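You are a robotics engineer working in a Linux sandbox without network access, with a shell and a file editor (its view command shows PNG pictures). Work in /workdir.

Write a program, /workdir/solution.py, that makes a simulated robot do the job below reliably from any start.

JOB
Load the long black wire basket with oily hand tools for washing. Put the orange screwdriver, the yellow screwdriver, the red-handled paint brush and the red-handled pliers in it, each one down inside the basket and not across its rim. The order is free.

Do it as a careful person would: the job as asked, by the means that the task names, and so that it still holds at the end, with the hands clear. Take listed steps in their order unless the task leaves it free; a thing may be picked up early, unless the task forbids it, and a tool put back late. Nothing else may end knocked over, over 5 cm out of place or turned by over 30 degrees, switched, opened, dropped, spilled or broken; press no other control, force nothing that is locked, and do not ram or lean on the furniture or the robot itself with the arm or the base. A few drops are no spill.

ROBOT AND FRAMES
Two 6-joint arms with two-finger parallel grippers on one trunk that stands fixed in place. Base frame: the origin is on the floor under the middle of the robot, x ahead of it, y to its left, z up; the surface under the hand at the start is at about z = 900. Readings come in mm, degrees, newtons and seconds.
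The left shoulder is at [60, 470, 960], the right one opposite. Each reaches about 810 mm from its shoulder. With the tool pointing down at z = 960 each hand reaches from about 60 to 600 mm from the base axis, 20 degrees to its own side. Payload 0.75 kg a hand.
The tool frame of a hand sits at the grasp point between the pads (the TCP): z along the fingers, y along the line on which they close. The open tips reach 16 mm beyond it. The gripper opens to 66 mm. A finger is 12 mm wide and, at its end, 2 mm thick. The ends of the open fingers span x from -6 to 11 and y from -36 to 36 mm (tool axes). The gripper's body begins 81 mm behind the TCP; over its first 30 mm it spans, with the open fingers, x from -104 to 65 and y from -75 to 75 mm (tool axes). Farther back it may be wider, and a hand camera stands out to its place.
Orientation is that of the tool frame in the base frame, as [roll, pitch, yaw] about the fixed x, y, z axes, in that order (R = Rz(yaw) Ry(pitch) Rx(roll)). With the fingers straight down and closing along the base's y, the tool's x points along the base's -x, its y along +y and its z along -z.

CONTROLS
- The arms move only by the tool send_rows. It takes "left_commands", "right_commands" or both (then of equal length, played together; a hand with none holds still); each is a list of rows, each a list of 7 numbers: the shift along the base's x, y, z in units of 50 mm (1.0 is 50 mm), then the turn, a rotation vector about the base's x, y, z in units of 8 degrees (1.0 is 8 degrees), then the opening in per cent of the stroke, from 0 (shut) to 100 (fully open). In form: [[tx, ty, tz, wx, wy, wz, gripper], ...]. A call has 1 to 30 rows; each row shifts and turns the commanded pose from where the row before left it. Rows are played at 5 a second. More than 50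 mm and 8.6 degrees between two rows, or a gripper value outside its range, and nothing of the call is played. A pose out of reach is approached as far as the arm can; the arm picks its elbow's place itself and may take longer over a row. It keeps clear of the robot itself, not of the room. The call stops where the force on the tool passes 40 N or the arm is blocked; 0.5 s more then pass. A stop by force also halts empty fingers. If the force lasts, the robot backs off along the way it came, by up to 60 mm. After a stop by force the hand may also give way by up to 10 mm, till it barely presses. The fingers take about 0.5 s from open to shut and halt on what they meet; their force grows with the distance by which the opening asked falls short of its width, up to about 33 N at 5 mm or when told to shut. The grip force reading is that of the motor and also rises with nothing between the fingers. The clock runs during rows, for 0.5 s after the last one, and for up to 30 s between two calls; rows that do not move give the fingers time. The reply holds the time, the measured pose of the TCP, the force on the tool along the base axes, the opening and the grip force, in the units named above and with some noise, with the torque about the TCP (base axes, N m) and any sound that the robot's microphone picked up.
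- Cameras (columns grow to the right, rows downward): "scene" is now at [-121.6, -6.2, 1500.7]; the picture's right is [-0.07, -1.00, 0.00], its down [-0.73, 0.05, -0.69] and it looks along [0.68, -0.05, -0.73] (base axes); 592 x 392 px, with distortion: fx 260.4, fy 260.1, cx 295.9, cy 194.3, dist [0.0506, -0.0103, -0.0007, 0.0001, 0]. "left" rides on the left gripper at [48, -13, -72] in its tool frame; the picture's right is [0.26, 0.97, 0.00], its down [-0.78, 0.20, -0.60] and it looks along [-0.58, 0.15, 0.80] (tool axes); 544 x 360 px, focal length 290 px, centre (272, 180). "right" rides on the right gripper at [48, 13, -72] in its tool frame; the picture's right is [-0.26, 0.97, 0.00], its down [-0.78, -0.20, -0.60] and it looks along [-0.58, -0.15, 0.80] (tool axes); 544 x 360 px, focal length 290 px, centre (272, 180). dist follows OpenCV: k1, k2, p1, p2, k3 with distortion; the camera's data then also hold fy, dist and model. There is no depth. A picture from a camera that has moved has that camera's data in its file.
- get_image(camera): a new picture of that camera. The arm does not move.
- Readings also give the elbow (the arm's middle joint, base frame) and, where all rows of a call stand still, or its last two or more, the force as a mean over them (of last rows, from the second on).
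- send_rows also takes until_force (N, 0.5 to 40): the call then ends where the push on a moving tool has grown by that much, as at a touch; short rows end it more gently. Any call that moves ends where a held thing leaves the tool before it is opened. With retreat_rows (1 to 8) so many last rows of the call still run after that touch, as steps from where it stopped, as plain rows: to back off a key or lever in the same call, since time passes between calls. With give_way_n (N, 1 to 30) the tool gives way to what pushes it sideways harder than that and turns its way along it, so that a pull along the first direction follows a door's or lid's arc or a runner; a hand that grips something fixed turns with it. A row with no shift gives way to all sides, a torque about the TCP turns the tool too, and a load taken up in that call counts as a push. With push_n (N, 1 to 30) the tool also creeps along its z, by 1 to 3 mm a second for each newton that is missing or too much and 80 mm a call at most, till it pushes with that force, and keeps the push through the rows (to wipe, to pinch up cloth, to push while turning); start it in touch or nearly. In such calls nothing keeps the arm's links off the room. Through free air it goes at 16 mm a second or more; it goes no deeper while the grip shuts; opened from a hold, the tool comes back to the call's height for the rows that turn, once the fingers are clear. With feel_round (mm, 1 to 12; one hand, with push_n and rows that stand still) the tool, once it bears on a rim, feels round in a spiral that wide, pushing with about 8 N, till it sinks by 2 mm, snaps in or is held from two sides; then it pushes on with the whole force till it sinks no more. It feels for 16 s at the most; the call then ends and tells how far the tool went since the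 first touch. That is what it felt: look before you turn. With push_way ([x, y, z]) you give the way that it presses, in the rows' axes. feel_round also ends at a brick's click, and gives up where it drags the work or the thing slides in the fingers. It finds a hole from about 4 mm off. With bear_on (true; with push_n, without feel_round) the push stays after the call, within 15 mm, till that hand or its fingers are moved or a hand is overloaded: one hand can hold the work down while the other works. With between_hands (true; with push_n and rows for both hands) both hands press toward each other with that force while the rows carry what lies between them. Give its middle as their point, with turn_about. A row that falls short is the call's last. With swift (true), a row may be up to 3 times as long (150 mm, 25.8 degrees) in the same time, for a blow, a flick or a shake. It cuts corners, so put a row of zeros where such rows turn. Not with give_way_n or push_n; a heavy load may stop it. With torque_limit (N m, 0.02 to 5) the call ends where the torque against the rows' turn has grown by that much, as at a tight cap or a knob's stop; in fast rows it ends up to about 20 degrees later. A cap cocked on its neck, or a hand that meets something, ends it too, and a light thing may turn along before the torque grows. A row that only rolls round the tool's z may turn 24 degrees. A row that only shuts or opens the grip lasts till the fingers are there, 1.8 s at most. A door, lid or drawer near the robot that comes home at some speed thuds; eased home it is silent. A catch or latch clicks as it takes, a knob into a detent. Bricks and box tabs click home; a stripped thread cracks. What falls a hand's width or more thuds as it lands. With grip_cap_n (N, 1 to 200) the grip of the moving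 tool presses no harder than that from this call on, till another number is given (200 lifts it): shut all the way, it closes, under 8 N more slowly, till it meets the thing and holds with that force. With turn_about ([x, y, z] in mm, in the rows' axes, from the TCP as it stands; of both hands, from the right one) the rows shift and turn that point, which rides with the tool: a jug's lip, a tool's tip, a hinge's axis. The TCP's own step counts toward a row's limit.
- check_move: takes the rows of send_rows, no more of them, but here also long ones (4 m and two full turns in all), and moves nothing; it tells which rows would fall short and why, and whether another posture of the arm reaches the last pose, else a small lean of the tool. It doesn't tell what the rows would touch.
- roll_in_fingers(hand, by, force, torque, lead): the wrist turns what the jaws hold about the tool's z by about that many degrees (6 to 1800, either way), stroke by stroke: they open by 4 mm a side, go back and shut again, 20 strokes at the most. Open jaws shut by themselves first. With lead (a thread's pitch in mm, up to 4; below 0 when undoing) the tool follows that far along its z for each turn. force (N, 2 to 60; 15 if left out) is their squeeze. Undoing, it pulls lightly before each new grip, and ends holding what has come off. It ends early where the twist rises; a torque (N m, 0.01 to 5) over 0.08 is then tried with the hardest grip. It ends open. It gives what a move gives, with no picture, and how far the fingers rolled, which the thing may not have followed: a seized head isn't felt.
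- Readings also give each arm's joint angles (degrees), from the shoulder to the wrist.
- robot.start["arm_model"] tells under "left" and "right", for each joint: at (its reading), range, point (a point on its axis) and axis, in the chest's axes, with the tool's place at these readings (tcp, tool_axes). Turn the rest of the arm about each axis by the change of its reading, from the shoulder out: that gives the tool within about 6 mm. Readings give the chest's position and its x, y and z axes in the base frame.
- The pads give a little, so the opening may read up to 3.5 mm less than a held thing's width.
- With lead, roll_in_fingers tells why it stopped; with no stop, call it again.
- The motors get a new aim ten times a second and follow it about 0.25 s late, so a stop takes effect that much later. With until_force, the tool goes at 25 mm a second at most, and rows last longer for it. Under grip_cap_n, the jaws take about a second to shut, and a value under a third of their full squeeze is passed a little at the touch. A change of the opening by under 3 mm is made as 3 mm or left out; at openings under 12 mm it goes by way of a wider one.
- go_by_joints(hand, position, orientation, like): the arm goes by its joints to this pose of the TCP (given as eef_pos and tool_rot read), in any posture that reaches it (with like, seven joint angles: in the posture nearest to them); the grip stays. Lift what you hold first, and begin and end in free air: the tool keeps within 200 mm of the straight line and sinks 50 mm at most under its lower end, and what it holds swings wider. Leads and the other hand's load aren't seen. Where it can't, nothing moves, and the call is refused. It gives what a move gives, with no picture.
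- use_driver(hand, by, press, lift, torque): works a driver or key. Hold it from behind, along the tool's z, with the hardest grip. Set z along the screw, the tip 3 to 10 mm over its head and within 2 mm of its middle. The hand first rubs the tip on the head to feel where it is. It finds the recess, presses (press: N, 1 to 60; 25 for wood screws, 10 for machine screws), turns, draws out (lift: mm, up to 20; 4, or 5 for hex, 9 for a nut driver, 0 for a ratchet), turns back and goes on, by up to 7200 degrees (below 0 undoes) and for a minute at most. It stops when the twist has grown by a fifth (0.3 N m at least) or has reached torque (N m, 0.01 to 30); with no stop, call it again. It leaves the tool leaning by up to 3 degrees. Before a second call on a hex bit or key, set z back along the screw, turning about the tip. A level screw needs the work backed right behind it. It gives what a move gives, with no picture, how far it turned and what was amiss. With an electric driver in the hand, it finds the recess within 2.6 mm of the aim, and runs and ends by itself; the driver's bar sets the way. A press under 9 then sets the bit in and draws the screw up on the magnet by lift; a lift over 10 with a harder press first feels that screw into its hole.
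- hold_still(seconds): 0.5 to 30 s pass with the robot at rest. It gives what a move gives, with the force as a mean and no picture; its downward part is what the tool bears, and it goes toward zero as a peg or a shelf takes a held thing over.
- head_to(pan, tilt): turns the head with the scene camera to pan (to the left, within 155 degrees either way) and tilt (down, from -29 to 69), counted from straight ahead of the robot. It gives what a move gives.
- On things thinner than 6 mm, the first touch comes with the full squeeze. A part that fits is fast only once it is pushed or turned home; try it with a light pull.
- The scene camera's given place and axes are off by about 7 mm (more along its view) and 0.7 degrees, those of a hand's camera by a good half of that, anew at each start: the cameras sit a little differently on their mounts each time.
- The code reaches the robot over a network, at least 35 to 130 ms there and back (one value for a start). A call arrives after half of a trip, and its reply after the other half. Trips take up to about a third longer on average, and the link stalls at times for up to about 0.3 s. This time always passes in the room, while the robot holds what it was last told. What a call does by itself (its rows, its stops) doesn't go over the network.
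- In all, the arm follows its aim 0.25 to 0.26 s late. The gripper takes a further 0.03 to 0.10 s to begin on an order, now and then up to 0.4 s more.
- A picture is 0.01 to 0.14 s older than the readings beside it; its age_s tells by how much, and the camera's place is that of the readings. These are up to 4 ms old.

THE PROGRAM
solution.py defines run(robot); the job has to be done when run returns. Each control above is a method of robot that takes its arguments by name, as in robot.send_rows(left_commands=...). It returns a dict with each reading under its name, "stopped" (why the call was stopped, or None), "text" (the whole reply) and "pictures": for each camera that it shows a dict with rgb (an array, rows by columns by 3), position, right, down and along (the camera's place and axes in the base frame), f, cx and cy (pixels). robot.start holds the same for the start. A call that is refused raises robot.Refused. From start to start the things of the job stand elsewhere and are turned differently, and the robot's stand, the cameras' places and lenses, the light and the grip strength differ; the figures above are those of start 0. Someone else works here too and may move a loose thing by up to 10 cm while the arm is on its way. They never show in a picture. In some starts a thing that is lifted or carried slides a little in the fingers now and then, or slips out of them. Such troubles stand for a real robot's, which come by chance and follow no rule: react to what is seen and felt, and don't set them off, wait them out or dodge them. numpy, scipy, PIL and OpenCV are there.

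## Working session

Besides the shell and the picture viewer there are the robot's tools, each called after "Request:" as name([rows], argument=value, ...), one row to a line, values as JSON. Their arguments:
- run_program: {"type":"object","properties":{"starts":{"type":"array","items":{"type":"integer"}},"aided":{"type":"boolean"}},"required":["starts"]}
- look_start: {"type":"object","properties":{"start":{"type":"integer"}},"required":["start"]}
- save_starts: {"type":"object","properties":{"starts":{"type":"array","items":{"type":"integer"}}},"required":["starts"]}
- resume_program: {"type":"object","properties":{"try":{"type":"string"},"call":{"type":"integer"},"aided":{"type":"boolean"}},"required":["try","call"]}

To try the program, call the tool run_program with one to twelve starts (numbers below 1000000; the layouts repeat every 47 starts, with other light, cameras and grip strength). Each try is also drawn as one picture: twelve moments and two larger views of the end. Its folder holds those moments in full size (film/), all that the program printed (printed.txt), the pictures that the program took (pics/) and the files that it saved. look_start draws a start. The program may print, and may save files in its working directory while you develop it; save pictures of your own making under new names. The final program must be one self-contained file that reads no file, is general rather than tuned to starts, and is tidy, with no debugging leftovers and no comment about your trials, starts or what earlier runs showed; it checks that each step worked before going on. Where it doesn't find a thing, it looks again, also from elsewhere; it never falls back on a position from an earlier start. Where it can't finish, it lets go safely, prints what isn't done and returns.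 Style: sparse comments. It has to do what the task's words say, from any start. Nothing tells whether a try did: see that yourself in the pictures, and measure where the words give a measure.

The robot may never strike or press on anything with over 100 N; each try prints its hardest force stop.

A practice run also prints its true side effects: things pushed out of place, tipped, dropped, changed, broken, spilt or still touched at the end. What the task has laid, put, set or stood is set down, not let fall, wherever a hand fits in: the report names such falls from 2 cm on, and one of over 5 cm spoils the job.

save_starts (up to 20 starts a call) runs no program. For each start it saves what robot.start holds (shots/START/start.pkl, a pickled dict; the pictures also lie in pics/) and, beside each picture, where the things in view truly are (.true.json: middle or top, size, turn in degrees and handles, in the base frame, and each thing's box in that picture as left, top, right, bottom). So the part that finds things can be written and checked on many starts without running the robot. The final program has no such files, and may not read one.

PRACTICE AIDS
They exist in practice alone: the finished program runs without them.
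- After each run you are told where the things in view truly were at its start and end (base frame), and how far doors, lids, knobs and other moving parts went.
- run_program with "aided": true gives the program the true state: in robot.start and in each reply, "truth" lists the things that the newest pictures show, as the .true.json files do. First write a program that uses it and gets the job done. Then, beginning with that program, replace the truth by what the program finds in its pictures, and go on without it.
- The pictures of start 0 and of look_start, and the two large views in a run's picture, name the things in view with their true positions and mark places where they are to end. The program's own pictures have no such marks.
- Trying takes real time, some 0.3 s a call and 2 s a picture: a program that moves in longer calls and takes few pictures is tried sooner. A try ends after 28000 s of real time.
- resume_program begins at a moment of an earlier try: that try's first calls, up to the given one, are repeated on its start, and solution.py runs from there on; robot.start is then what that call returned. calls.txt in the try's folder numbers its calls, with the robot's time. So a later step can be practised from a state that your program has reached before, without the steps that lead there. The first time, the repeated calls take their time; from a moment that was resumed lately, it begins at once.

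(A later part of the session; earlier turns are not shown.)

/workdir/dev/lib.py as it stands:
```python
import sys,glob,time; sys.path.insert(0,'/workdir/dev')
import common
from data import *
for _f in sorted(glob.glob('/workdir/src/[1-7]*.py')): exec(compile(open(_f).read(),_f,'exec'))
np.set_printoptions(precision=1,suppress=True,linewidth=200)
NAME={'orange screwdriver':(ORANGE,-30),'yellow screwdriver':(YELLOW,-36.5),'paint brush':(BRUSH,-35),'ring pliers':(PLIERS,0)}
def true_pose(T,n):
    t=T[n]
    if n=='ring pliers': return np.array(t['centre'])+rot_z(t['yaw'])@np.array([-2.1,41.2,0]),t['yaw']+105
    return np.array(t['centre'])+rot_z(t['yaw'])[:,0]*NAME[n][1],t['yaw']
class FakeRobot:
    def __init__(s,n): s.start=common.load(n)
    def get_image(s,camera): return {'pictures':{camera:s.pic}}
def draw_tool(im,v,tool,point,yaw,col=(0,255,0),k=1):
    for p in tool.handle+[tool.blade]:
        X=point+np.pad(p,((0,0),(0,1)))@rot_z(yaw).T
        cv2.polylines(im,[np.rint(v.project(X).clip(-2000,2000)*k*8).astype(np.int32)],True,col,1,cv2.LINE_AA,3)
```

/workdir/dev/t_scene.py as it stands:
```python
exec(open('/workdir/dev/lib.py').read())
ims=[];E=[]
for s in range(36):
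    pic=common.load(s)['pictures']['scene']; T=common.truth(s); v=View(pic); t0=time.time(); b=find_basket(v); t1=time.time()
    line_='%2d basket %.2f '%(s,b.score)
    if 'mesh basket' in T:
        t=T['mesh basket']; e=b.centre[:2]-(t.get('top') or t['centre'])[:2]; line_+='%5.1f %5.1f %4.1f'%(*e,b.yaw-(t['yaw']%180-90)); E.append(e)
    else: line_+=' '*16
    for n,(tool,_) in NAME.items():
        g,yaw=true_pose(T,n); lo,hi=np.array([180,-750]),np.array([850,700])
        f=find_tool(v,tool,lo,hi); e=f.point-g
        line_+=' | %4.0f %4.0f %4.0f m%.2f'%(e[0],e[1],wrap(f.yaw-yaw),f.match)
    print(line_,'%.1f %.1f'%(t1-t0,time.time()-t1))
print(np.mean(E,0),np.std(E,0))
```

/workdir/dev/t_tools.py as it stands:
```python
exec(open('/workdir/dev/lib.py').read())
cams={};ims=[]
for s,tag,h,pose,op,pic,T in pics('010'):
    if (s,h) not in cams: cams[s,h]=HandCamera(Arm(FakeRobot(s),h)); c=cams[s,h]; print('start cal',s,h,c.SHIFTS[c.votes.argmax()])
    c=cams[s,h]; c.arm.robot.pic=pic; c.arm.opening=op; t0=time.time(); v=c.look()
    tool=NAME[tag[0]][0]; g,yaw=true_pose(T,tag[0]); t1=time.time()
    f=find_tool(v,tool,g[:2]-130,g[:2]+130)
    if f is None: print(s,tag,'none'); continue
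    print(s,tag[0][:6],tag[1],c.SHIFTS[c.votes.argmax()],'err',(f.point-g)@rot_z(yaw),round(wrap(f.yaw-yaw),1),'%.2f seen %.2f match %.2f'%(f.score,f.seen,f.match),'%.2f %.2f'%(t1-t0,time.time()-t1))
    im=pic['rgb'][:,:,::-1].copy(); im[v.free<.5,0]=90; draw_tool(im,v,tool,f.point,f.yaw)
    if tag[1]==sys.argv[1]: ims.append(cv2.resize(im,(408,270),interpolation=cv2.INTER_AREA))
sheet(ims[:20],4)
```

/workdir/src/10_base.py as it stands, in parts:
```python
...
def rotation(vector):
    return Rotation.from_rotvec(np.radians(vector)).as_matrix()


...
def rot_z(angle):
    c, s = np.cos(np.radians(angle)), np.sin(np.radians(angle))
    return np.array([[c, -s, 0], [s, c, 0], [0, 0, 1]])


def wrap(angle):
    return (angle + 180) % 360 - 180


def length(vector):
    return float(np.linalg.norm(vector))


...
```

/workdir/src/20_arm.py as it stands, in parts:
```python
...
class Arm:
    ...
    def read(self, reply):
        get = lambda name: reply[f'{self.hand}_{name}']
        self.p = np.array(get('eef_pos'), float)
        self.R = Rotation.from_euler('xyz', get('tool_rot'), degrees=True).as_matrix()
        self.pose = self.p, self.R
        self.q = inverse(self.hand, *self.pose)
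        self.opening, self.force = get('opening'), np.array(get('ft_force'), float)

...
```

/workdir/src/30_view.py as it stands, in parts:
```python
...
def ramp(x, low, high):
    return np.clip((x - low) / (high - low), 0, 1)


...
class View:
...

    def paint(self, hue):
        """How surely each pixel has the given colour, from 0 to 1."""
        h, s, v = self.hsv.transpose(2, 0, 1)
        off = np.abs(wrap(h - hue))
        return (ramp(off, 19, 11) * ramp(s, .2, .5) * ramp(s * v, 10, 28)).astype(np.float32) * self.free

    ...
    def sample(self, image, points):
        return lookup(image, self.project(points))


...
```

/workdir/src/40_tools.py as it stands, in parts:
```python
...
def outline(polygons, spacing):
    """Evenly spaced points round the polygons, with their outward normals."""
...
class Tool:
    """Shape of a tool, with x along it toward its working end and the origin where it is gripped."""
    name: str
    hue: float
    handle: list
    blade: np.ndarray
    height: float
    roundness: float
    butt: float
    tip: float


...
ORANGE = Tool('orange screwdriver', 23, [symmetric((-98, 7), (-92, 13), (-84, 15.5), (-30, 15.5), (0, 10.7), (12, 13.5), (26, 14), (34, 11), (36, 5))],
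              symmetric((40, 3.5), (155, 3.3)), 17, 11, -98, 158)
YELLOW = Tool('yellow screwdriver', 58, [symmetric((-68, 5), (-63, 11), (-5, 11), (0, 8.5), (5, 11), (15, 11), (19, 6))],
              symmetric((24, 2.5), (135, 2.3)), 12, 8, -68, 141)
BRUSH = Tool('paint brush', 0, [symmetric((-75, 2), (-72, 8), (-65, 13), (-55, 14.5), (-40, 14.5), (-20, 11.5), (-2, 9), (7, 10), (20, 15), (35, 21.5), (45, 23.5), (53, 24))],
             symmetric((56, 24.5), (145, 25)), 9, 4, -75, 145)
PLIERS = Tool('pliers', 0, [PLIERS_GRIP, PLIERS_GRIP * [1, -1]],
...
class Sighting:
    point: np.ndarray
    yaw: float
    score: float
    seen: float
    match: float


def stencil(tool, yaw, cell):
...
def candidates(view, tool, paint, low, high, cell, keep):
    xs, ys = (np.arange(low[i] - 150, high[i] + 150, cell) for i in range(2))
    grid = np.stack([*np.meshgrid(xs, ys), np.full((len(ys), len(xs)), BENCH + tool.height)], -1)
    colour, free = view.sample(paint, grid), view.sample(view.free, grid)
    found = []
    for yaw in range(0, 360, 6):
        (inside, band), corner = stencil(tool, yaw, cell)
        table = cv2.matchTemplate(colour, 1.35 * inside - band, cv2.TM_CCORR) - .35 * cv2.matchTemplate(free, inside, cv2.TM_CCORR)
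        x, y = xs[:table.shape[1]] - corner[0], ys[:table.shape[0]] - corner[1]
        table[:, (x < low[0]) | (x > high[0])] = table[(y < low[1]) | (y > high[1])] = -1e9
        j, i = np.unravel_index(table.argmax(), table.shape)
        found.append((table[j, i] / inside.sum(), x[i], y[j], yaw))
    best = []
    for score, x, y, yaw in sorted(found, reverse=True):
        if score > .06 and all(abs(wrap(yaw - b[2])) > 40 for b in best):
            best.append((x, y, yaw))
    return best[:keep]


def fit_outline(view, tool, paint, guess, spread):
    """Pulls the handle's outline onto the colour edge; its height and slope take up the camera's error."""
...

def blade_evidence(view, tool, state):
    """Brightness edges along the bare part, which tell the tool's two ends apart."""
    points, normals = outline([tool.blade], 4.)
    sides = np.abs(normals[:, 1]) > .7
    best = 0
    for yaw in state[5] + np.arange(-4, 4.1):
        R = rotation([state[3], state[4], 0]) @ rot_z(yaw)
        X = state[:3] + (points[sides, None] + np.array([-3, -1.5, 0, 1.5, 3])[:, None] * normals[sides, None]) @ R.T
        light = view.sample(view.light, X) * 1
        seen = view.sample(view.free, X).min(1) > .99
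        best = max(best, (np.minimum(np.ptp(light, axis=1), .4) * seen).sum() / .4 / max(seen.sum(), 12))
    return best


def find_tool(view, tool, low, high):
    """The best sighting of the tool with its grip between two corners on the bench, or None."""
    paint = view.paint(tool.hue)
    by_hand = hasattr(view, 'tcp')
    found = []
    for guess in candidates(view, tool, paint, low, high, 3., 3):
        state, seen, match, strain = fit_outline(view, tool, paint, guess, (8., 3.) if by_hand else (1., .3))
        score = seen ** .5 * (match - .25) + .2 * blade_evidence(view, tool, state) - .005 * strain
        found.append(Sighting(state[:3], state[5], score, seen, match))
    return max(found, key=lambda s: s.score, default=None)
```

```bash
cd /workdir; python3 - <<'E'
p='/workdir/src/40_tools.py'; s=open(p).read()
a=s.index('def blade_evidence'); 
s=s[:a]+'''def blade_evidence(view, tool, state):
    """Contrast along the bare part, which tells the tool's two ends apart."""
    points, normals = outline([tool.blade], 3.)
    quarters = [(side * normals[:, 1] > .7) & (half * (points[:, 0] - points[:, 0].mean()) > 0) for side in (-1, 1) for half in (-1, 1)]
    gap = max(2., length(state[:3] - view.place) / view.f)
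    best = 0
    for yaw, aside in itertools.product(np.arange(-6, 6.1), (-2, 0, 2)):
        R = rotation([state[3], state[4], 0]) @ rot_z(state[5] + yaw)
        X = state[:3] + (points + [0, aside, 0] + np.array([-gap, gap])[:, None, None] * normals) @ R.T
        seen = view.sample(view.free, X).min(0) > .99
        step = np.clip(np.diff(view.sample(view.light, X), axis=0)[0], -.25, .25) * seen
        best = max(best, sum(abs(step[q].sum()) for q in quarters) / .25 / max(seen.sum(), 20))
    return best


def find_tool(view, tool, low, high):
    """The best sighting of the tool with its grip between two corners on the bench, or None."""
    paint = view.paint(tool.hue, tool.saturation)
    found = []
    for fill, *guess in candidates(view, tool, paint, low, high, 3., 4):
        state, seen, match, strain = fit_outline(view, tool, paint, guess, (8., 3.) if hasattr(view, 'tcp') else (1., .3))
        score = fill + seen ** .5 * (match - .25) + .5 * blade_evidence(view, tool, state) - .005 * strain
        found.append(Sighting(state[:3], state[5], score, seen, match, fill))
    return max(found, key=lambda s: s.score, default=None)

'''
s=s.replace('''        if score > .06 and all(abs(wrap(yaw - b[2])) > 40 for b in best):
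            best.append((x, y, yaw))''','''        if score > .06 and all(abs(wrap(yaw - b[3])) > 40 for b in best):
            best.append((score, x, y, yaw))''')
s=s.replace("    match: float\n","    match: float\n    fill: float\n").replace("    hue: float\n","    hue: float\n    saturation: float\n")
s=s.replace("screwdriver', 23,","screwdriver', 23, .85,").replace("screwdriver', 58,","screwdriver', 58, .65,").replace("brush', 0,","brush', 0, .72,").replace("'pliers', 0,","'pliers', 0, .65,")
open(p,'w').write(s)
p='/workdir/src/30_view.py'; s=open(p).read()
s=s.replace("def paint(self, hue):","def paint(self, hue, saturation):").replace("ramp(s, .2, .5)","ramp(s / saturation, .35, .8)").replace("ramp(off, 19, 11)","ramp(off, 17, 9)")
open(p,'w').write(s)
E
sed -i "s/m%.2f'%(e\[0\],e\[1\],wrap(f.yaw-yaw),f.match)/m%.2f f%.2f'%(e[0],e[1],wrap(f.yaw-yaw),f.match,f.fill)/; s/b=find_basket(v)/b=Basket(np.zeros(3),0)/; s/    if 'mesh basket' in T:/    if 0:/; s/else: line_+=' '\*16/else: line_='%2d'%s/; s/,'%.1f %.1f'%(t1-t0,time.time()-t1))/)/; /np.mean(E/d" dev/t_scene.py; python3 dev/t_scene.py; python3 dev/t_tools.py near | grep -v cal | python3 -c "
import sys,re,collections,numpy as np
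D=collections.defaultdict(list)
for l in sys.stdin:
    w=l.split(); m=re.search(r'err \[(.*?)\] (\S+) (\S+) seen (\S+) match (\S+)',l); v=[float(x) for x in m.group(1).split()]+[float(x) for x in m.groups()[1:]]
    D[w[1],'far' in l].append(v)
    if abs(v[3])>15: print(l)
np.set_printoptions(precision=2,suppress=True)
for k,v in D.items(): print(k,np.mean(v,0),np.min(v,0)[4:])
"
```

```text
 0 |   12   -0    1 m0.42 f0.50 |    5   10    1 m0.66 f0.59 |   10   -6   -1 m0.43 f0.61 |    0    7    1 m0.71 f0.59
 1 |    2    8   -0 m0.33 f0.36 |   -1    9    7 m0.61 f0.76 |   -0   12    1 m0.63 f0.78 |   -1   17    4 m0.50 f0.26
 2 |   18   11    3 m0.30 f0.44 |    6    6    4 m0.65 f0.77 |    8   17   -1 m0.68 f0.78 |   10    7    1 m0.70 f0.35
 3 |  -19  -67  171 m0.34 f0.46 |    7   42 -179 m0.71 f0.69 |    5   -5    0 m0.68 f0.81 |    3  -11    1 m0.76 f0.48
 4 |   -6   14   -6 m0.35 f0.48 |  -22  -34 -176 m0.64 f0.57 |   -1    8    1 m0.62 f0.58 |    5    6    4 m0.50 f0.12
 5 |  -14   -4   -4 m0.31 f0.43 |    5   -5    1 m0.78 f0.61 |    2   -0    1 m0.52 f0.35 |   13   -4    4 m0.51 f0.46
 6 |  -11  -10    5 m0.35 f0.55 |  -10  -12    2 m0.69 f0.78 |  -14  -13   -0 m0.51 f0.63 |   -8  -10    4 m0.59 f0.51
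 7 |   24   -6   -1 m0.45 f0.44 |   -1   40 -178 m0.90 f0.88 |   20    9    1 m0.55 f0.57 |   35  -18    1 m0.57 f0.28
 8 |  -35  -54  167 m0.31 f0.40 |   -5   -7    7 m0.58 f0.65 |   -1    2   -2 m0.62 f0.70 |   -4   -9    3 m0.63 f0.15
 9 |   14   -2   -2 m0.46 f0.61 |   14    0    1 m0.92 f0.86 |   13   -1    0 m0.71 f0.80 |   11    3    4 m0.73 f0.70
10 |   -4   17   -0 m0.26 f0.53 |    9   14    3 m0.86 f0.79 |    7   37   -1 m0.51 f0.56 |   31    6    4 m0.79 f0.61
11 |  -17    9  -13 m0.30 f0.28 |   -5   14   -5 m0.58 f0.62 |   -5   -5    0 m0.54 f0.22 |   -3   12    2 m0.83 f0.62
12 |  -27   52 -175 m0.45 f0.51 |   18  -14    5 m0.66 f0.70 |   10    5    1 m0.54 f0.29 |   36   -6    2 m0.72 f0.59
13 |   -5   -8   -1 m0.38 f0.43 |   -4   -7    2 m0.78 f0.83 |    4  -11   -0 m0.65 f0.78 |   -1   -7    2 m0.79 f0.53
14 |   -9  -10    5 m0.26 f0.41 |    5   -9    2 m0.70 f0.75 |   10   -3    0 m0.67 f0.78 |    8  -10    2 m0.76 f0.64
15 |   -7    8   -2 m0.32 f0.44 |   -6    8    3 m0.67 f0.82 |    5   10   -2 m0.63 f0.75 |   -3   10    3 m0.86 f0.71
16 |    8    6    1 m0.32 f0.58 |   11   -3    3 m0.71 f0.72 |   -1    8   -0 m0.75 f0.76 |   16   -7    4 m0.67 f0.54
17 |   20  -68 -173 m0.31 f0.34 |   -1   -3    4 m0.69 f0.75 |    2  -15    1 m0.52 f0.79 |   -0   -1    3 m0.82 f0.82
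18 |    2    6   -1 m0.33 f0.43 |    9   10    3 m0.73 f0.83 |    4   22   -1 m0.65 f0.80 |   14    9    4 m0.81 f0.78
19 |   -4    4   -2 m0.36 f0.43 |   16   52 -178 m0.82 f0.78 |    1    2    1 m0.74 f0.77 |    7    6    5 m0.75 f0.63
20 |    9  -12   -3 m0.34 f0.43 |   18  -15    2 m0.92 f0.76 |    4  -10    2 m0.69 f0.59 |   40  -28    1 m0.85 f0.61
21 |  -20  -59  168 m0.29 f0.49 |   10  -14    4 m0.78 f0.83 |   21    4    0 m0.63 f0.82 |   15   -9    5 m0.40 f0.22
22 |    8   -4   -5 m0.32 f0.60 |   10   -3   -0 m0.74 f0.75 |   10  -13   -0 m0.89 f0.74 |   11   -9    5 m0.42 f0.23
23 |   -9    3  -10 m0.16 f0.43 |    1    8    0 m0.71 f0.69 |    7   17   -1 m0.60 f0.70 |   -0   -0    1 m0.71 f0.38
24 |  -20   -9   -5 m0.25 f0.47 |   -5   -4    6 m0.63 f0.69 |    7    4    0 m0.64 f0.77 |    7   -9    3 m0.68 f0.57
25 |  -25    4   -5 m0.28 f0.40 |  -17   10   -1 m0.89 f0.80 |  -16   -2   -0 m0.66 f0.57 |  -16   13    1 m0.60 f0.25
26 |    9   -1    2 m0.34 f0.42 |    2    2    1 m0.81 f0.86 |   11   -4    0 m0.58 f0.48 |   12    0    2 m0.75 f0.55
27 |  -20   58  172 m0.24 f0.35 |   -6   -4    1 m0.71 f0.70 |    9   -1    0 m0.58 f0.80 |   -7   -8    1 m0.72 f0.66
28 |    7   -0    0 m0.41 f0.49 |   27   43  179 m0.59 f0.54 |    4    1    1 m0.66 f0.75 |   16  -14    2 m0.64 f0.49
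29 |  -22   57 -169 m0.32 f0.36 |   15   -7   -1 m0.67 f0.74 |   10   -8    2 m0.52 f0.77 |   29  -18    1 m0.88 f0.76
30 |   -2   -9    2 m0.42 f0.58 |   -3   42 -178 m0.73 f0.74 |   -6   -8   -0 m0.69 f0.71 |   -4  -12    2 m0.78 f0.48
31 |   -1   12   -5 m0.26 f0.46 |   14    4    2 m0.70 f0.72 |    5   19    2 m0.58 f0.51 |   21    7    1 m0.68 f0.43
32 |   -6   10   -3 m0.37 f0.42 |   -6   15    5 m0.69 f0.74 |   -9    9    1 m0.59 f0.35 |   -6   13    2 m0.78 f0.59
33 |  -15  -17   13 m0.25 f0.35 |   -2   -6   -4 m0.62 f0.74 |   14   -4    0 m0.60 f0.78 |   -3  -15    1 m0.75 f0.70
34 |  -20    5   -4 m0.34 f0.46 |  -15    2   -1 m0.60 f0.74 |  -12    2   -1 m0.87 f0.75 |   -9   -7    2 m0.77 f0.64
35 |   -5   -3    2 m0.51 f0.55 |   -9   -3    0 m0.77 f0.72 |    2   -6    1 m0.62 f0.71 |   -2   -7    1 m0.83 f0.52
('paint', True) [ 1.34 -3.26 -0.49  0.45  1.3   0.92  0.83] [1.06 0.77 0.73]
('paint', False) [ 2.74 -1.82  5.45  0.1   1.22  0.67  0.95] [0.89 0.56 0.87]
('orange', True) [ 1.24  4.65 -0.82  0.98  1.74  0.91  0.9 ] [1.52 0.77 0.77]
('yellow', True) [ 0.75 -0.85 -2.43  0.75  1.7   1.    0.9 ] [1.56 1.   0.82]
('yellow', False) [-1.25  0.86 -5.06  0.89  1.39  0.93  0.89] [1.26 0.7  0.75]
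('ring', True) [ 3.84 -1.97 -0.09  3.36  1.49  0.85  0.9 ] [1.05 0.35 0.86]
('ring', False) [2.86 0.56 2.02 3.26 1.23 0.61 0.9 ] [0.64 0.23 0.76]
```

```bash
cd /workdir && ls . src dev && cat mk.sh && cat src/10_base.py src/20_arm.py
```

```text
.:
dev
mk.sh
pics
runs
sheet.py
shots
solution.py
src
start0
tab.py

dev:
common.py
data.py
devlib.py
e_collect.py
e_pliers.py
fit_finger.py
jerr.py
kin.py
lib.py
ortho.py
probe_lib.py
rect.py
res.pkl
show.py
t_hand.py
t_scene.py
t_tmpl.py
t_tools.py
tab2.py
vis.py

src:
10_base.py
20_arm.py
30_view.py
40_tools.py
50_basket.py
#!/bin/bash
cd /workdir; cat "$@" > solution.py
"""Loads two screwdrivers, a paint brush and a pair of pliers into the wire basket."""
import itertools
from dataclasses import dataclass, replace

import cv2
import numpy as np
from scipy.spatial.transform import Rotation

# Lengths are in mm, angles in degrees, places in the base frame.
BENCH = 900.
SIDE = {'left': 1, 'right': -1}
UP = np.array([0., 0., 1.])
DOWN = np.diag([-1., 1., -1.])


def rotation(vector):
    return Rotation.from_rotvec(np.radians(vector)).as_matrix()


def turn_between(a, b):
    return np.degrees(Rotation.from_matrix(b @ a.T).as_rotvec())


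def rot_y(angle):
    c, s = np.cos(np.radians(angle)), np.sin(np.radians(angle))
    return np.array([[c, 0, s], [0, 1, 0], [-s, 0, c]])


def rot_z(angle):
    c, s = np.cos(np.radians(angle)), np.sin(np.radians(angle))
    return np.array([[c, -s, 0], [s, c, 0], [0, 0, 1]])


def wrap(angle):
    return (angle + 180) % 360 - 180


def length(vector):
    return float(np.linalg.norm(vector))


class Trouble(Exception):
    """A step did not work out."""


# ---------------------------------------------------------------- arms

UPPER_ARM, FOREARM, WRIST_TO_TCP, CRANK = 305.9, 300., 199.7, 11.31
JOINT_RANGE = np.array([[-100, -70, 2, -120, 12, -165], [100, 68, 170, 120, 122, 165]])


def shoulder(hand):
    return np.array([60., 470. * SIDE[hand], 960.])


def stretch(hand, p, R):
    return length(p - R[:, 2] * WRIST_TO_TCP - shoulder(hand))


def forward(hand, q):
    s = -SIDE[hand]
    fore = rot_z(s * q[0]) @ rot_y(q[1] + q[2])
    R = fore @ rot_z(s * q[3]) @ rot_y(q[4]) @ rot_z(s * q[5])
    elbow = shoulder(hand) + rot_z(s * q[0]) @ rot_y(q[1] + CRANK)[:, 2] * UPPER_ARM
    return elbow + fore[:, 2] * FOREARM + R[:, 2] * WRIST_TO_TCP, R


def inverse(hand, p, R):
    s = -SIDE[hand]
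    d = p - R[:, 2] * WRIST_TO_TCP - shoulder(hand)
    bend = np.arccos(np.clip((d @ d - UPPER_ARM ** 2 - FOREARM ** 2) / (2 * UPPER_ARM * FOREARM), -1, 1))
    rise = np.arctan2(np.hypot(d[0], d[1]), d[2]) - np.arctan2(FOREARM * np.sin(bend), UPPER_ARM + FOREARM * np.cos(bend))
    heading, rise, bend = np.degrees([np.arctan2(d[1], d[0]), rise, bend])
    M = (rot_z(heading) @ rot_y(rise + bend)).T @ R
    wrist = np.degrees([s * np.arctan2(M[1, 2], M[0, 2]), np.arccos(np.clip(M[2, 2], -1, 1)), s * np.arctan2(M[2, 1], -M[2, 0])])
    return np.array([s * heading, rise - CRANK, bend + CRANK, *wrist])


def reachable(hand, p, R, limit=592):
    if stretch(hand, p, R) > limit:
        return False
    q = inverse(hand, p, R)
    return bool(np.all(q > JOINT_RANGE[0]) and np.all(q < JOINT_RANGE[1]))


def line(a, b, step, turn=6.):
    (p0, R0), (p1, R1) = a, b
    w = turn_between(R0, R1)
    n = max(1, int(np.ceil(max(length(p1 - p0) / step, length(w) / turn))))
    return [(p0 + (p1 - p0) * k / n, rotation(w * k / n) @ R0) for k in range(1, n + 1)]


class Arm:
    """One arm, commanded ahead of its target by the lag that friction leaves in each joint."""

    def __init__(self, robot, hand):
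        self.robot, self.hand = robot, hand
        self.lag = np.array([[-.4, 0., -.26, .2, -.2, -.3], [.05, 1.7, 1., .6, .35, .15]])  # turning forward, backward
        self.grip = 100.
        self.read(robot.start)
        self.command = self.pose

    def read(self, reply):
        get = lambda name: reply[f'{self.hand}_{name}']
        self.p = np.array(get('eef_pos'), float)
        self.R = Rotation.from_euler('xyz', get('tool_rot'), degrees=True).as_matrix()
        self.pose = self.p, self.R
        self.q = inverse(self.hand, *self.pose)
        self.opening, self.force = get('opening'), np.array(get('ft_force'), float)

    def send(self, poses, **options):
        rows = []
        for pose in poses:
            for p, R in line(self.command, pose, 48, 8.3):
                shift, turn = p - self.command[0], turn_between(self.command[1], R)
                rows.append([*map(float, shift / 50), *map(float, turn / 8), self.grip])
                self.command = p, R
        for i in range(0, len(rows), 30):
            reply = self.robot.send_rows(**{f'{self.hand}_commands': rows[i:i + 30]}, **options)
            self.read(reply)
            if reply['stopped']:
                self.command = self.pose
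                raise Trouble(reply['stopped'])

    def follow(self, path, learn=True, keen=6.):
        q, start = self.q, self.q
        lag = q - inverse(self.hand, *self.command)
        run = np.zeros(6)
        poses = []
        for pose in path:
            step = inverse(self.hand, *pose) - q
            q = q + step
            lag = np.clip(lag - keen * step, *self.lag)
            run = np.where(run * step > 0, run + step, step)
            poses.append(forward(self.hand, q - lag))
        self.send(poses)
        if learn:
            lag = self.q - inverse(self.hand, *self.command)
            moved = (np.abs(run) > 1) | ((self.q - start) * np.sign(run) > .15)
            ahead = np.where(moved & (run > 0), lag, np.minimum(self.lag[0], lag))
            behind = np.where(moved & (run < 0), lag, np.maximum(self.lag[1], lag))
            self.lag = np.array([np.minimum(ahead, behind - .1), behind]).clip(-4, 4)

    def move(self, p, R=None, step=30., within=None):
        target = np.array(p, float), self.R if R is None else R
        self.follow(line(self.pose, target, step))
        for _ in range(3 if within else 0):
            if length(self.p - target[0]) < within:
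                break
            self.follow([target], keen=12.)

    def swing(self, p, R):
        """Moves through free air by turning each joint evenly."""
        goal = inverse(self.hand, p, R)
        coarse = [forward(self.hand, self.q + (goal - self.q) * t) for t in np.linspace(0, 1, 21)]
        need = max(max(length(b[0] - a[0]) / 36, length(turn_between(a[1], b[1])) / 7) for a, b in zip(coarse, coarse[1:]))
        t = np.linspace(0, 1, int(need * 26) + 3)[1:]
        self.follow([forward(self.hand, self.q + (goal - self.q) * s) for s in t - np.sin(2 * np.pi * t) / 22])

    def set_opening(self, opening, force=200):
        self.grip = float(np.clip(opening / .66, 0, 100))
        self.send([self.command] * 2, grip_cap_n=force)

    def touch_down(self, p, R, lowest):
        """Lowers the hand from p in small steps until it stops sinking."""
        stalled = 0
        for z in np.arange(p[2] - 3, lowest, -3):
            before = self.p[2]
            self.follow([(np.array([p[0], p[1], z]), R)], learn=False)
            stalled = stalled + 1 if before - self.p[2] < 1.2 else 0
            if stalled >= 2 and self.p[2] - z > 4.5:
                self.follow([self.pose], learn=False)
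                return
        raise Trouble('the bench was not felt')
```

```bash
cd /workdir && cat src/30_view.py src/40_tools.py src/50_basket.py
```

```text
# ---------------------------------------------------------------- pictures

# Outline of one finger as its hand camera sees it, in tool axes; y counts from the pad.
FINGER = np.array([[14.4, 20.7, -21.6], [7.2, .9, 18.], [-2.5, .4, 16.7], [-19.1, 5., -26.6]])


def ramp(x, low, high):
    return np.clip((x - low) / (high - low), 0, 1)


def lookup(image, uv):
    flat = uv.reshape(-1, uv.shape[-2], 2).clip(-50, 5000).astype(np.float32)
    return cv2.remap(image, flat[..., 0], flat[..., 1], cv2.INTER_LINEAR).reshape(uv.shape[:-1])


class View:
    """An undistorted picture with its camera, its log brightness and its colours."""

    def __init__(self, picture):
        self.f, self.centre = picture['f'], np.array([picture['cx'], picture['cy']])
        self.place = np.array(picture['position'], float)
        self.axes = Rotation.from_matrix(np.array([picture['right'], picture['down'], picture['along']], float).T).as_matrix()
        rgb = np.array(picture['rgb'], np.float32)
        self.free = np.ones(rgb.shape[:2], np.float32)
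        if 'dist' in picture:
            K = np.array([[self.f, 0, self.centre[0]], [0, picture['fy'], self.centre[1]], [0, 0, 1]])
            square = K.copy()
            square[1, 1] = self.f
            rgb, self.free = (cv2.undistort(a, K, np.array(picture['dist'], float), None, square) for a in (rgb, self.free))
        self.light = np.log(rgb.mean(2) + 25)
        top = rgb.max(2)
        grey = (top > 60) & (top < 235) & (top - rgb.min(2) < .4 * top)
        if grey.sum() > 500:
            rgb /= np.median(rgb[grey] / rgb[grey].mean(1, keepdims=True), 0)
        self.hsv = cv2.cvtColor(cv2.GaussianBlur(rgb, (0, 0), .6), cv2.COLOR_RGB2HSV)

    def paint(self, hue, saturation):
        """How surely each pixel has the given colour, from 0 to 1."""
        h, s, v = self.hsv.transpose(2, 0, 1)
        off = np.abs(wrap(h - hue))
        return (ramp(off, 17, 9) * ramp(s / saturation, .35, .8) * ramp(s * v, 10, 28)).astype(np.float32) * self.free

    def shifted(self, shift, turn=np.zeros(3), about=np.zeros(3)):
        other = object.__new__(View)
        T = rotation(turn)
        other.__dict__.update(self.__dict__, axes=T @ self.axes, place=about + shift + T @ (self.place - about))
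        return other

    def project(self, points):
        c = (points - self.place) @ self.axes
        return c[..., :2] / np.maximum(c[..., 2:], 1e-3) * self.f + self.centre

    def sample(self, image, points):
        return lookup(image, self.project(points))


class HandCamera:
    """Takes pictures and finds, from the fingers in them, how the camera sits on its mount."""
    SHIFTS = np.stack(np.meshgrid(*[np.arange(-9, 9.1, .75)] * 2, np.arange(-12, 12.1, 1.5)), -1).reshape(-1, 3)

    def __init__(self, arm):
        self.arm = arm
        view = View(arm.robot.start['pictures'][arm.hand])
        self.place, self.axes = (view.place - arm.p) @ arm.R, arm.R.T @ view.axes
        self.votes = -.02 * (self.SHIFTS ** 2).sum(1)
        self.calibrate(view)

    def fingers(self):
        return [(FINGER + [0, self.arm.opening / 2, 0]) * [1, side, 1] for side in (-1, 1)]

    def pixels(self, view, points, shift):
        c = (points - self.place - shift) @ self.axes
        return c[..., :2] / c[..., 2:] * view.f + view.centre

    def calibrate(self, view):
        light = cv2.GaussianBlur(view.light, (0, 0), 1.)
        for outline in self.fingers():
            inner = self.pixels(view, outline, 0).mean(0)
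            for a, b, n in zip(outline, outline[1:], (12, 5, 12)):
                points = a + np.linspace(.1, .9, n)[:, None] * (b - a)
                uv = self.pixels(view, points, 0)
                out = (uv[-1] - uv[0])[::-1] * [1, -1]
                out *= 1.5 * np.sign(out @ (uv[0] - inner)) / length(out)
                uv = self.pixels(view, points, self.SHIFTS[:, None])
                self.votes += np.clip(lookup(light, uv + out) - lookup(light, uv - out), -.3, .9).sum(1)

    def look(self, empty=True):
        view = View(self.arm.robot.get_image(camera=self.arm.hand)['pictures'][self.arm.hand])
        if empty:
            self.calibrate(view)
        shift = self.SHIFTS[self.votes.argmax()]
        for outline in self.fingers():
            uv = self.pixels(view, outline, shift)
            wedge = np.array([uv[1] + 6 * (uv[0] - uv[1]), uv[1], uv[2], uv[2] + 6 * (uv[3] - uv[2])]).astype(np.int32)
            cv2.fillPoly(view.free, [wedge], 0)
            cv2.polylines(view.free, [wedge], True, 0, 9)
        R = view.axes @ self.axes.T
        view.tcp = view.place - R @ self.place
        return view.shifted(R @ shift)


# ---------------------------------------------------------------- the tools


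def symmetric(*profile):
    half = np.array(profile, float)
    return np.vstack([half, half[::-1] * [1, -1]])


def bent_rod(*profile):
    rod = np.array(profile, float)
    tangent = np.gradient(rod[:, :2], axis=0)
    side = tangent[:, ::-1] * [-1, 1] / np.linalg.norm(tangent, axis=1, keepdims=True) * rod[:, 2:]
    return np.vstack([rod[:, :2] + side, (rod[:, :2] - side)[::-1]])


def outline(polygons, spacing):
    """Evenly spaced points round the polygons, with their outward normals."""
    points, normals = [], []
    for polygon in polygons:
        loop = np.vstack([polygon, polygon[:1]])
        way = np.r_[0, np.cumsum(np.linalg.norm(np.diff(loop, axis=0), axis=1))]
        at = lambda s: np.stack([np.interp(s % way[-1], way, loop[:, i]) for i in range(2)], -1)
        s = np.arange(0, way[-1], spacing)
        tangent = at(s + 1.5) - at(s - 1.5)
        sense = np.sign(cv2.contourArea(polygon.astype(np.float32), True))
        points.append(at(s))
        normals.append(sense * tangent[:, ::-1] * [1, -1] / np.linalg.norm(tangent, axis=1, keepdims=True))
    return tuple(np.pad(np.vstack(a), ((0, 0), (0, 1))) for a in (points, normals))


@dataclass(frozen=True, eq=False)
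class Tool:
    """Shape of a tool, with x along it toward its working end and the origin where it is gripped."""
    name: str
    hue: float
    saturation: float
    handle: list
    blade: np.ndarray
    height: float
    roundness: float
    butt: float
    tip: float


PLIERS_GRIP = bent_rod((-36, 19.5, 5.5), (-50, 27, 6), (-65, 34, 6.3), (-80, 38.6, 6.5), (-100, 41.5, 6.5), (-120, 43.7, 6.3), (-138, 45.7, 5.5), (-146, 46.5, 2))
ORANGE = Tool('orange screwdriver', 23, .85, [symmetric((-98, 7), (-92, 13), (-84, 15.5), (-30, 15.5), (0, 10.7), (12, 13.5), (26, 14), (34, 11), (36, 5))],
              symmetric((40, 3.5), (155, 3.3)), 17, 11, -98, 158)
YELLOW = Tool('yellow screwdriver', 58, .65, [symmetric((-68, 5), (-63, 11), (-5, 11), (0, 8.5), (5, 11), (15, 11), (19, 6))],
              symmetric((24, 2.5), (135, 2.3)), 12, 8, -68, 141)
BRUSH = Tool('paint brush', 0, .72, [symmetric((-75, 2), (-72, 8), (-65, 13), (-55, 14.5), (-40, 14.5), (-20, 11.5), (-2, 9), (7, 10), (20, 15), (35, 21.5), (45, 23.5), (53, 24))],
             symmetric((56, 24.5), (145, 25)), 9, 4, -75, 145)
PLIERS = Tool('pliers', 0, .65, [PLIERS_GRIP, PLIERS_GRIP * [1, -1]],
              symmetric((-33, 24), (-6, 9.5), (8, 10), (72, 2)), 7, 6.5, -146, 72)


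@dataclass
class Sighting:
    point: np.ndarray
    yaw: float
    score: float
    seen: float
    match: float
    fill: float


def stencil(tool, yaw, cell):
    """Masks of the handle and of a band round it, as seen from above."""
    polygons = [np.pad(p, ((0, 0), (0, 1))) @ rot_z(yaw).T for p in tool.handle]
    low = np.vstack(polygons).min(0)[:2] - 14
    size = np.ceil((np.vstack(polygons).max(0)[:2] + 14 - low) / cell).astype(int)
    inside = np.zeros(size[::-1] * 4, np.float32)
    cv2.fillPoly(inside, [np.rint((p[:, :2] - low) / cell * 4).astype(np.int32) for p in polygons], 1)
    gap = cv2.distanceTransform((1 - inside).astype(np.uint8), cv2.DIST_L2, 3) * cell / 4
    band = ((gap > 3) & (gap < 13)).astype(np.float32)
    return [cv2.resize(a, tuple(size), interpolation=cv2.INTER_AREA) for a in (inside, band)], low + cell / 2


def candidates(view, tool, paint, low, high, cell, keep):
    xs, ys = (np.arange(low[i] - 150, high[i] + 150, cell) for i in range(2))
    grid = np.stack([*np.meshgrid(xs, ys), np.full((len(ys), len(xs)), BENCH + tool.height)], -1)
    colour, free = view.sample(paint, grid), view.sample(view.free, grid)
    found = []
    for yaw in range(0, 360, 6):
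        (inside, band), corner = stencil(tool, yaw, cell)
        table = cv2.matchTemplate(colour, 1.35 * inside - band, cv2.TM_CCORR) - .35 * cv2.matchTemplate(free, inside, cv2.TM_CCORR)
        x, y = xs[:table.shape[1]] - corner[0], ys[:table.shape[0]] - corner[1]
        table[:, (x < low[0]) | (x > high[0])] = table[(y < low[1]) | (y > high[1])] = -1e9
        j, i = np.unravel_index(table.argmax(), table.shape)
        found.append((table[j, i] / inside.sum(), x[i], y[j], yaw))
    best = []
    for score, x, y, yaw in sorted(found, reverse=True):
        if score > .06 and all(abs(wrap(yaw - b[3])) > 40 for b in best):
            best.append((score, x, y, yaw))
    return best[:keep]


def fit_outline(view, tool, paint, guess, spread):
    """Pulls the handle's outline onto the colour edge; its height and slope take up the camera's error."""
    points, normals = outline(tool.handle, 3.)
    state = np.array([guess[0], guess[1], BENCH + tool.height, 0, 0, guess[2]], float)
    prior, weight = state.copy(), np.array([30, 30, spread[0], spread[1], spread[1], 20.]) ** -2.

    def placed(s):
        R = rotation([s[3], s[4], 0]) @ rot_z(s[5])
        X, n = s[:3] + points @ R.T, normals @ R.T
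        sight = (X - view.place) / np.linalg.norm(X - view.place, axis=1, keepdims=True)
        rim = n - sight * (n * sight).sum(1, keepdims=True)
        rim /= np.linalg.norm(rim, axis=1, keepdims=True)
        return X + tool.roundness * (rim - n), rim

    pixel = length(state[:3] - view.place) / view.f
    for reach in (7, 5, 4, 3, 2, 1.5):
        X, n = placed(state)
        d = np.linspace(-1, 1, 25) * max(reach, 1.5 * pixel)
        gap = max(1.2 * pixel, .8)
        inner, outer = (X[:, None] + (d + e)[:, None] * n[:, None] for e in (-gap, gap))
        step = (view.sample(paint, inner) - view.sample(paint, outer)) * (view.sample(view.free, outer) > .99) * (view.sample(view.free, inner) > .99)
        peak = np.maximum(step - .7 * step.max(1, keepdims=True), 0) * np.exp(-(d / d[-1]) ** 2)
        miss = (peak * d).sum(1) / (peak.sum(1) + 1e-6)
        J = np.stack([((placed(state + e * .1)[0] - X) * n).sum(1) * 10 for e in np.eye(6)], 1)
        w = ramp(step.max(1), .15, .5) / (1 + (miss / (.5 * d[-1])) ** 2) / (2 * gap) ** 2
        state += np.linalg.solve(J.T * w @ J + np.diag(weight), J.T @ (w * miss) + weight * (prior - state))

    X, n = placed(state)
    gap = max(2., pixel)
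    inner, outer = (X + e * n for e in (-gap, gap))
    seen = (view.sample(view.free, inner) > .99) & (view.sample(view.free, outer) > .99)
    edge = (view.sample(paint, inner) - view.sample(paint, outer)) * seen
    return state, seen.mean(), edge.sum() / max(seen.sum(), 1), weight[2:5] @ (state - prior)[2:5] ** 2


def blade_evidence(view, tool, state):
    """Contrast along the bare part, which tells the tool's two ends apart."""
    points, normals = outline([tool.blade], 3.)
    quarters = [(side * normals[:, 1] > .7) & (half * (points[:, 0] - points[:, 0].mean()) > 0) for side in (-1, 1) for half in (-1, 1)]
    gap = max(2., length(state[:3] - view.place) / view.f)
    best = 0
    for yaw, aside in itertools.product(np.arange(-6, 6.1), (-2, 0, 2)):
        R = rotation([state[3], state[4], 0]) @ rot_z(state[5] + yaw)
        X = state[:3] + (points + [0, aside, 0] + np.array([-gap, gap])[:, None, None] * normals) @ R.T
        seen = view.sample(view.free, X).min(0) > .99
        step = np.clip(np.diff(view.sample(view.light, X), axis=0)[0], -.25, .25) * seen
        best = max(best, sum(abs(step[q].sum()) for q in quarters) / .25 / max(seen.sum(), 20))
    return best


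def find_tool(view, tool, low, high):
    """The best sighting of the tool with its grip between two corners on the bench, or None."""
    paint = view.paint(tool.hue, tool.saturation)
    found = []
    for fill, *guess in candidates(view, tool, paint, low, high, 3., 4):
        state, seen, match, strain = fit_outline(view, tool, paint, guess, (8., 3.) if hasattr(view, 'tcp') else (1., .3))
        score = fill + seen ** .5 * (match - .25) + .5 * blade_evidence(view, tool, state) - .005 * strain
        found.append(Sighting(state[:3], state[5], score, seen, match, fill))
    return max(found, key=lambda s: s.score, default=None)


# ---------------------------------------------------------------- the basket

HALF_WIDTH, HALF_LENGTH, RIM, FLOOR = 48.5, 183., 1033., 902.  # to the middle of its wires


@dataclass
class Basket:
    centre: np.ndarray
    yaw: float
    score: float = 0.

    @property
    def axes(self):
        return rot_z(self.yaw)

    def local(self, points):
        return (points - self.centre) @ self.axes

    def clearance(self, points):
        """Least distance of the points from the box round the basket, and from the hooks at its ends."""
        local = np.abs(self.local(points))
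        boxes = (HALF_WIDTH + 3, HALF_LENGTH + 3, RIM + 4), (18, HALF_LENGTH + 36, RIM + 13)
        return min(np.linalg.norm(np.maximum(local - box, 0), axis=-1).min() for box in boxes)


def find_basket(view):
    """Finds the dark box that the mesh makes in the scene picture."""
    W, L = HALF_WIDTH + 2, HALF_LENGTH + 2
    hull = np.array([[-W, -L, FLOOR], [-W, L, FLOOR], [-W, L, RIM], [W, L, RIM + 2], [W, -L, RIM + 2], [-W, -L, RIM], [-W, -L, FLOOR]])
    counts = (20, 8, 6, 16, 6, 8)
    points = np.vstack([a + np.linspace(.06, .94, n)[:, None] * (b - a) for a, b, n in zip(hull, hull[1:], counts)])
    along = np.repeat(np.diff(hull, axis=0), counts, 0)

    def best_of(xs, ys, yaws, gap):
        light = cv2.GaussianBlur(view.light, (0, 0), gap / 2)
        centres = np.stack(np.meshgrid(xs, ys, [0.]), -1).reshape(-1, 1, 3)
        best = None
        for yaw in yaws:
            X = centres + points @ rot_z(yaw).T
            uv = view.project(X)
            out = (view.project(X + .01 * along @ rot_z(yaw).T) - uv)[..., ::-1] * [1, -1]
            out *= gap / np.linalg.norm(out, axis=-1, keepdims=True)
            step = np.clip(lookup(light, uv + out) - lookup(light, uv - .7 * out), -.3, .45)
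            score = (step * (lookup(view.free, uv + out) > .99)).mean(1) / .45
            if best is None or score.max() > best.score:
                best = Basket(centres[score.argmax(), 0], yaw, score.max())
        return best

    best = best_of(np.arange(280, 720, 9.), np.arange(-340, 260, 9.), np.arange(-30, 31, 3.), 3.)
    for step, gap in ((2.5, 2.), (1., 1.5)):
        near = np.arange(-5, 6) * step
        best = best_of(best.centre[0] + near, best.centre[1] + near, best.yaw + near * .3, gap)
    return best
```

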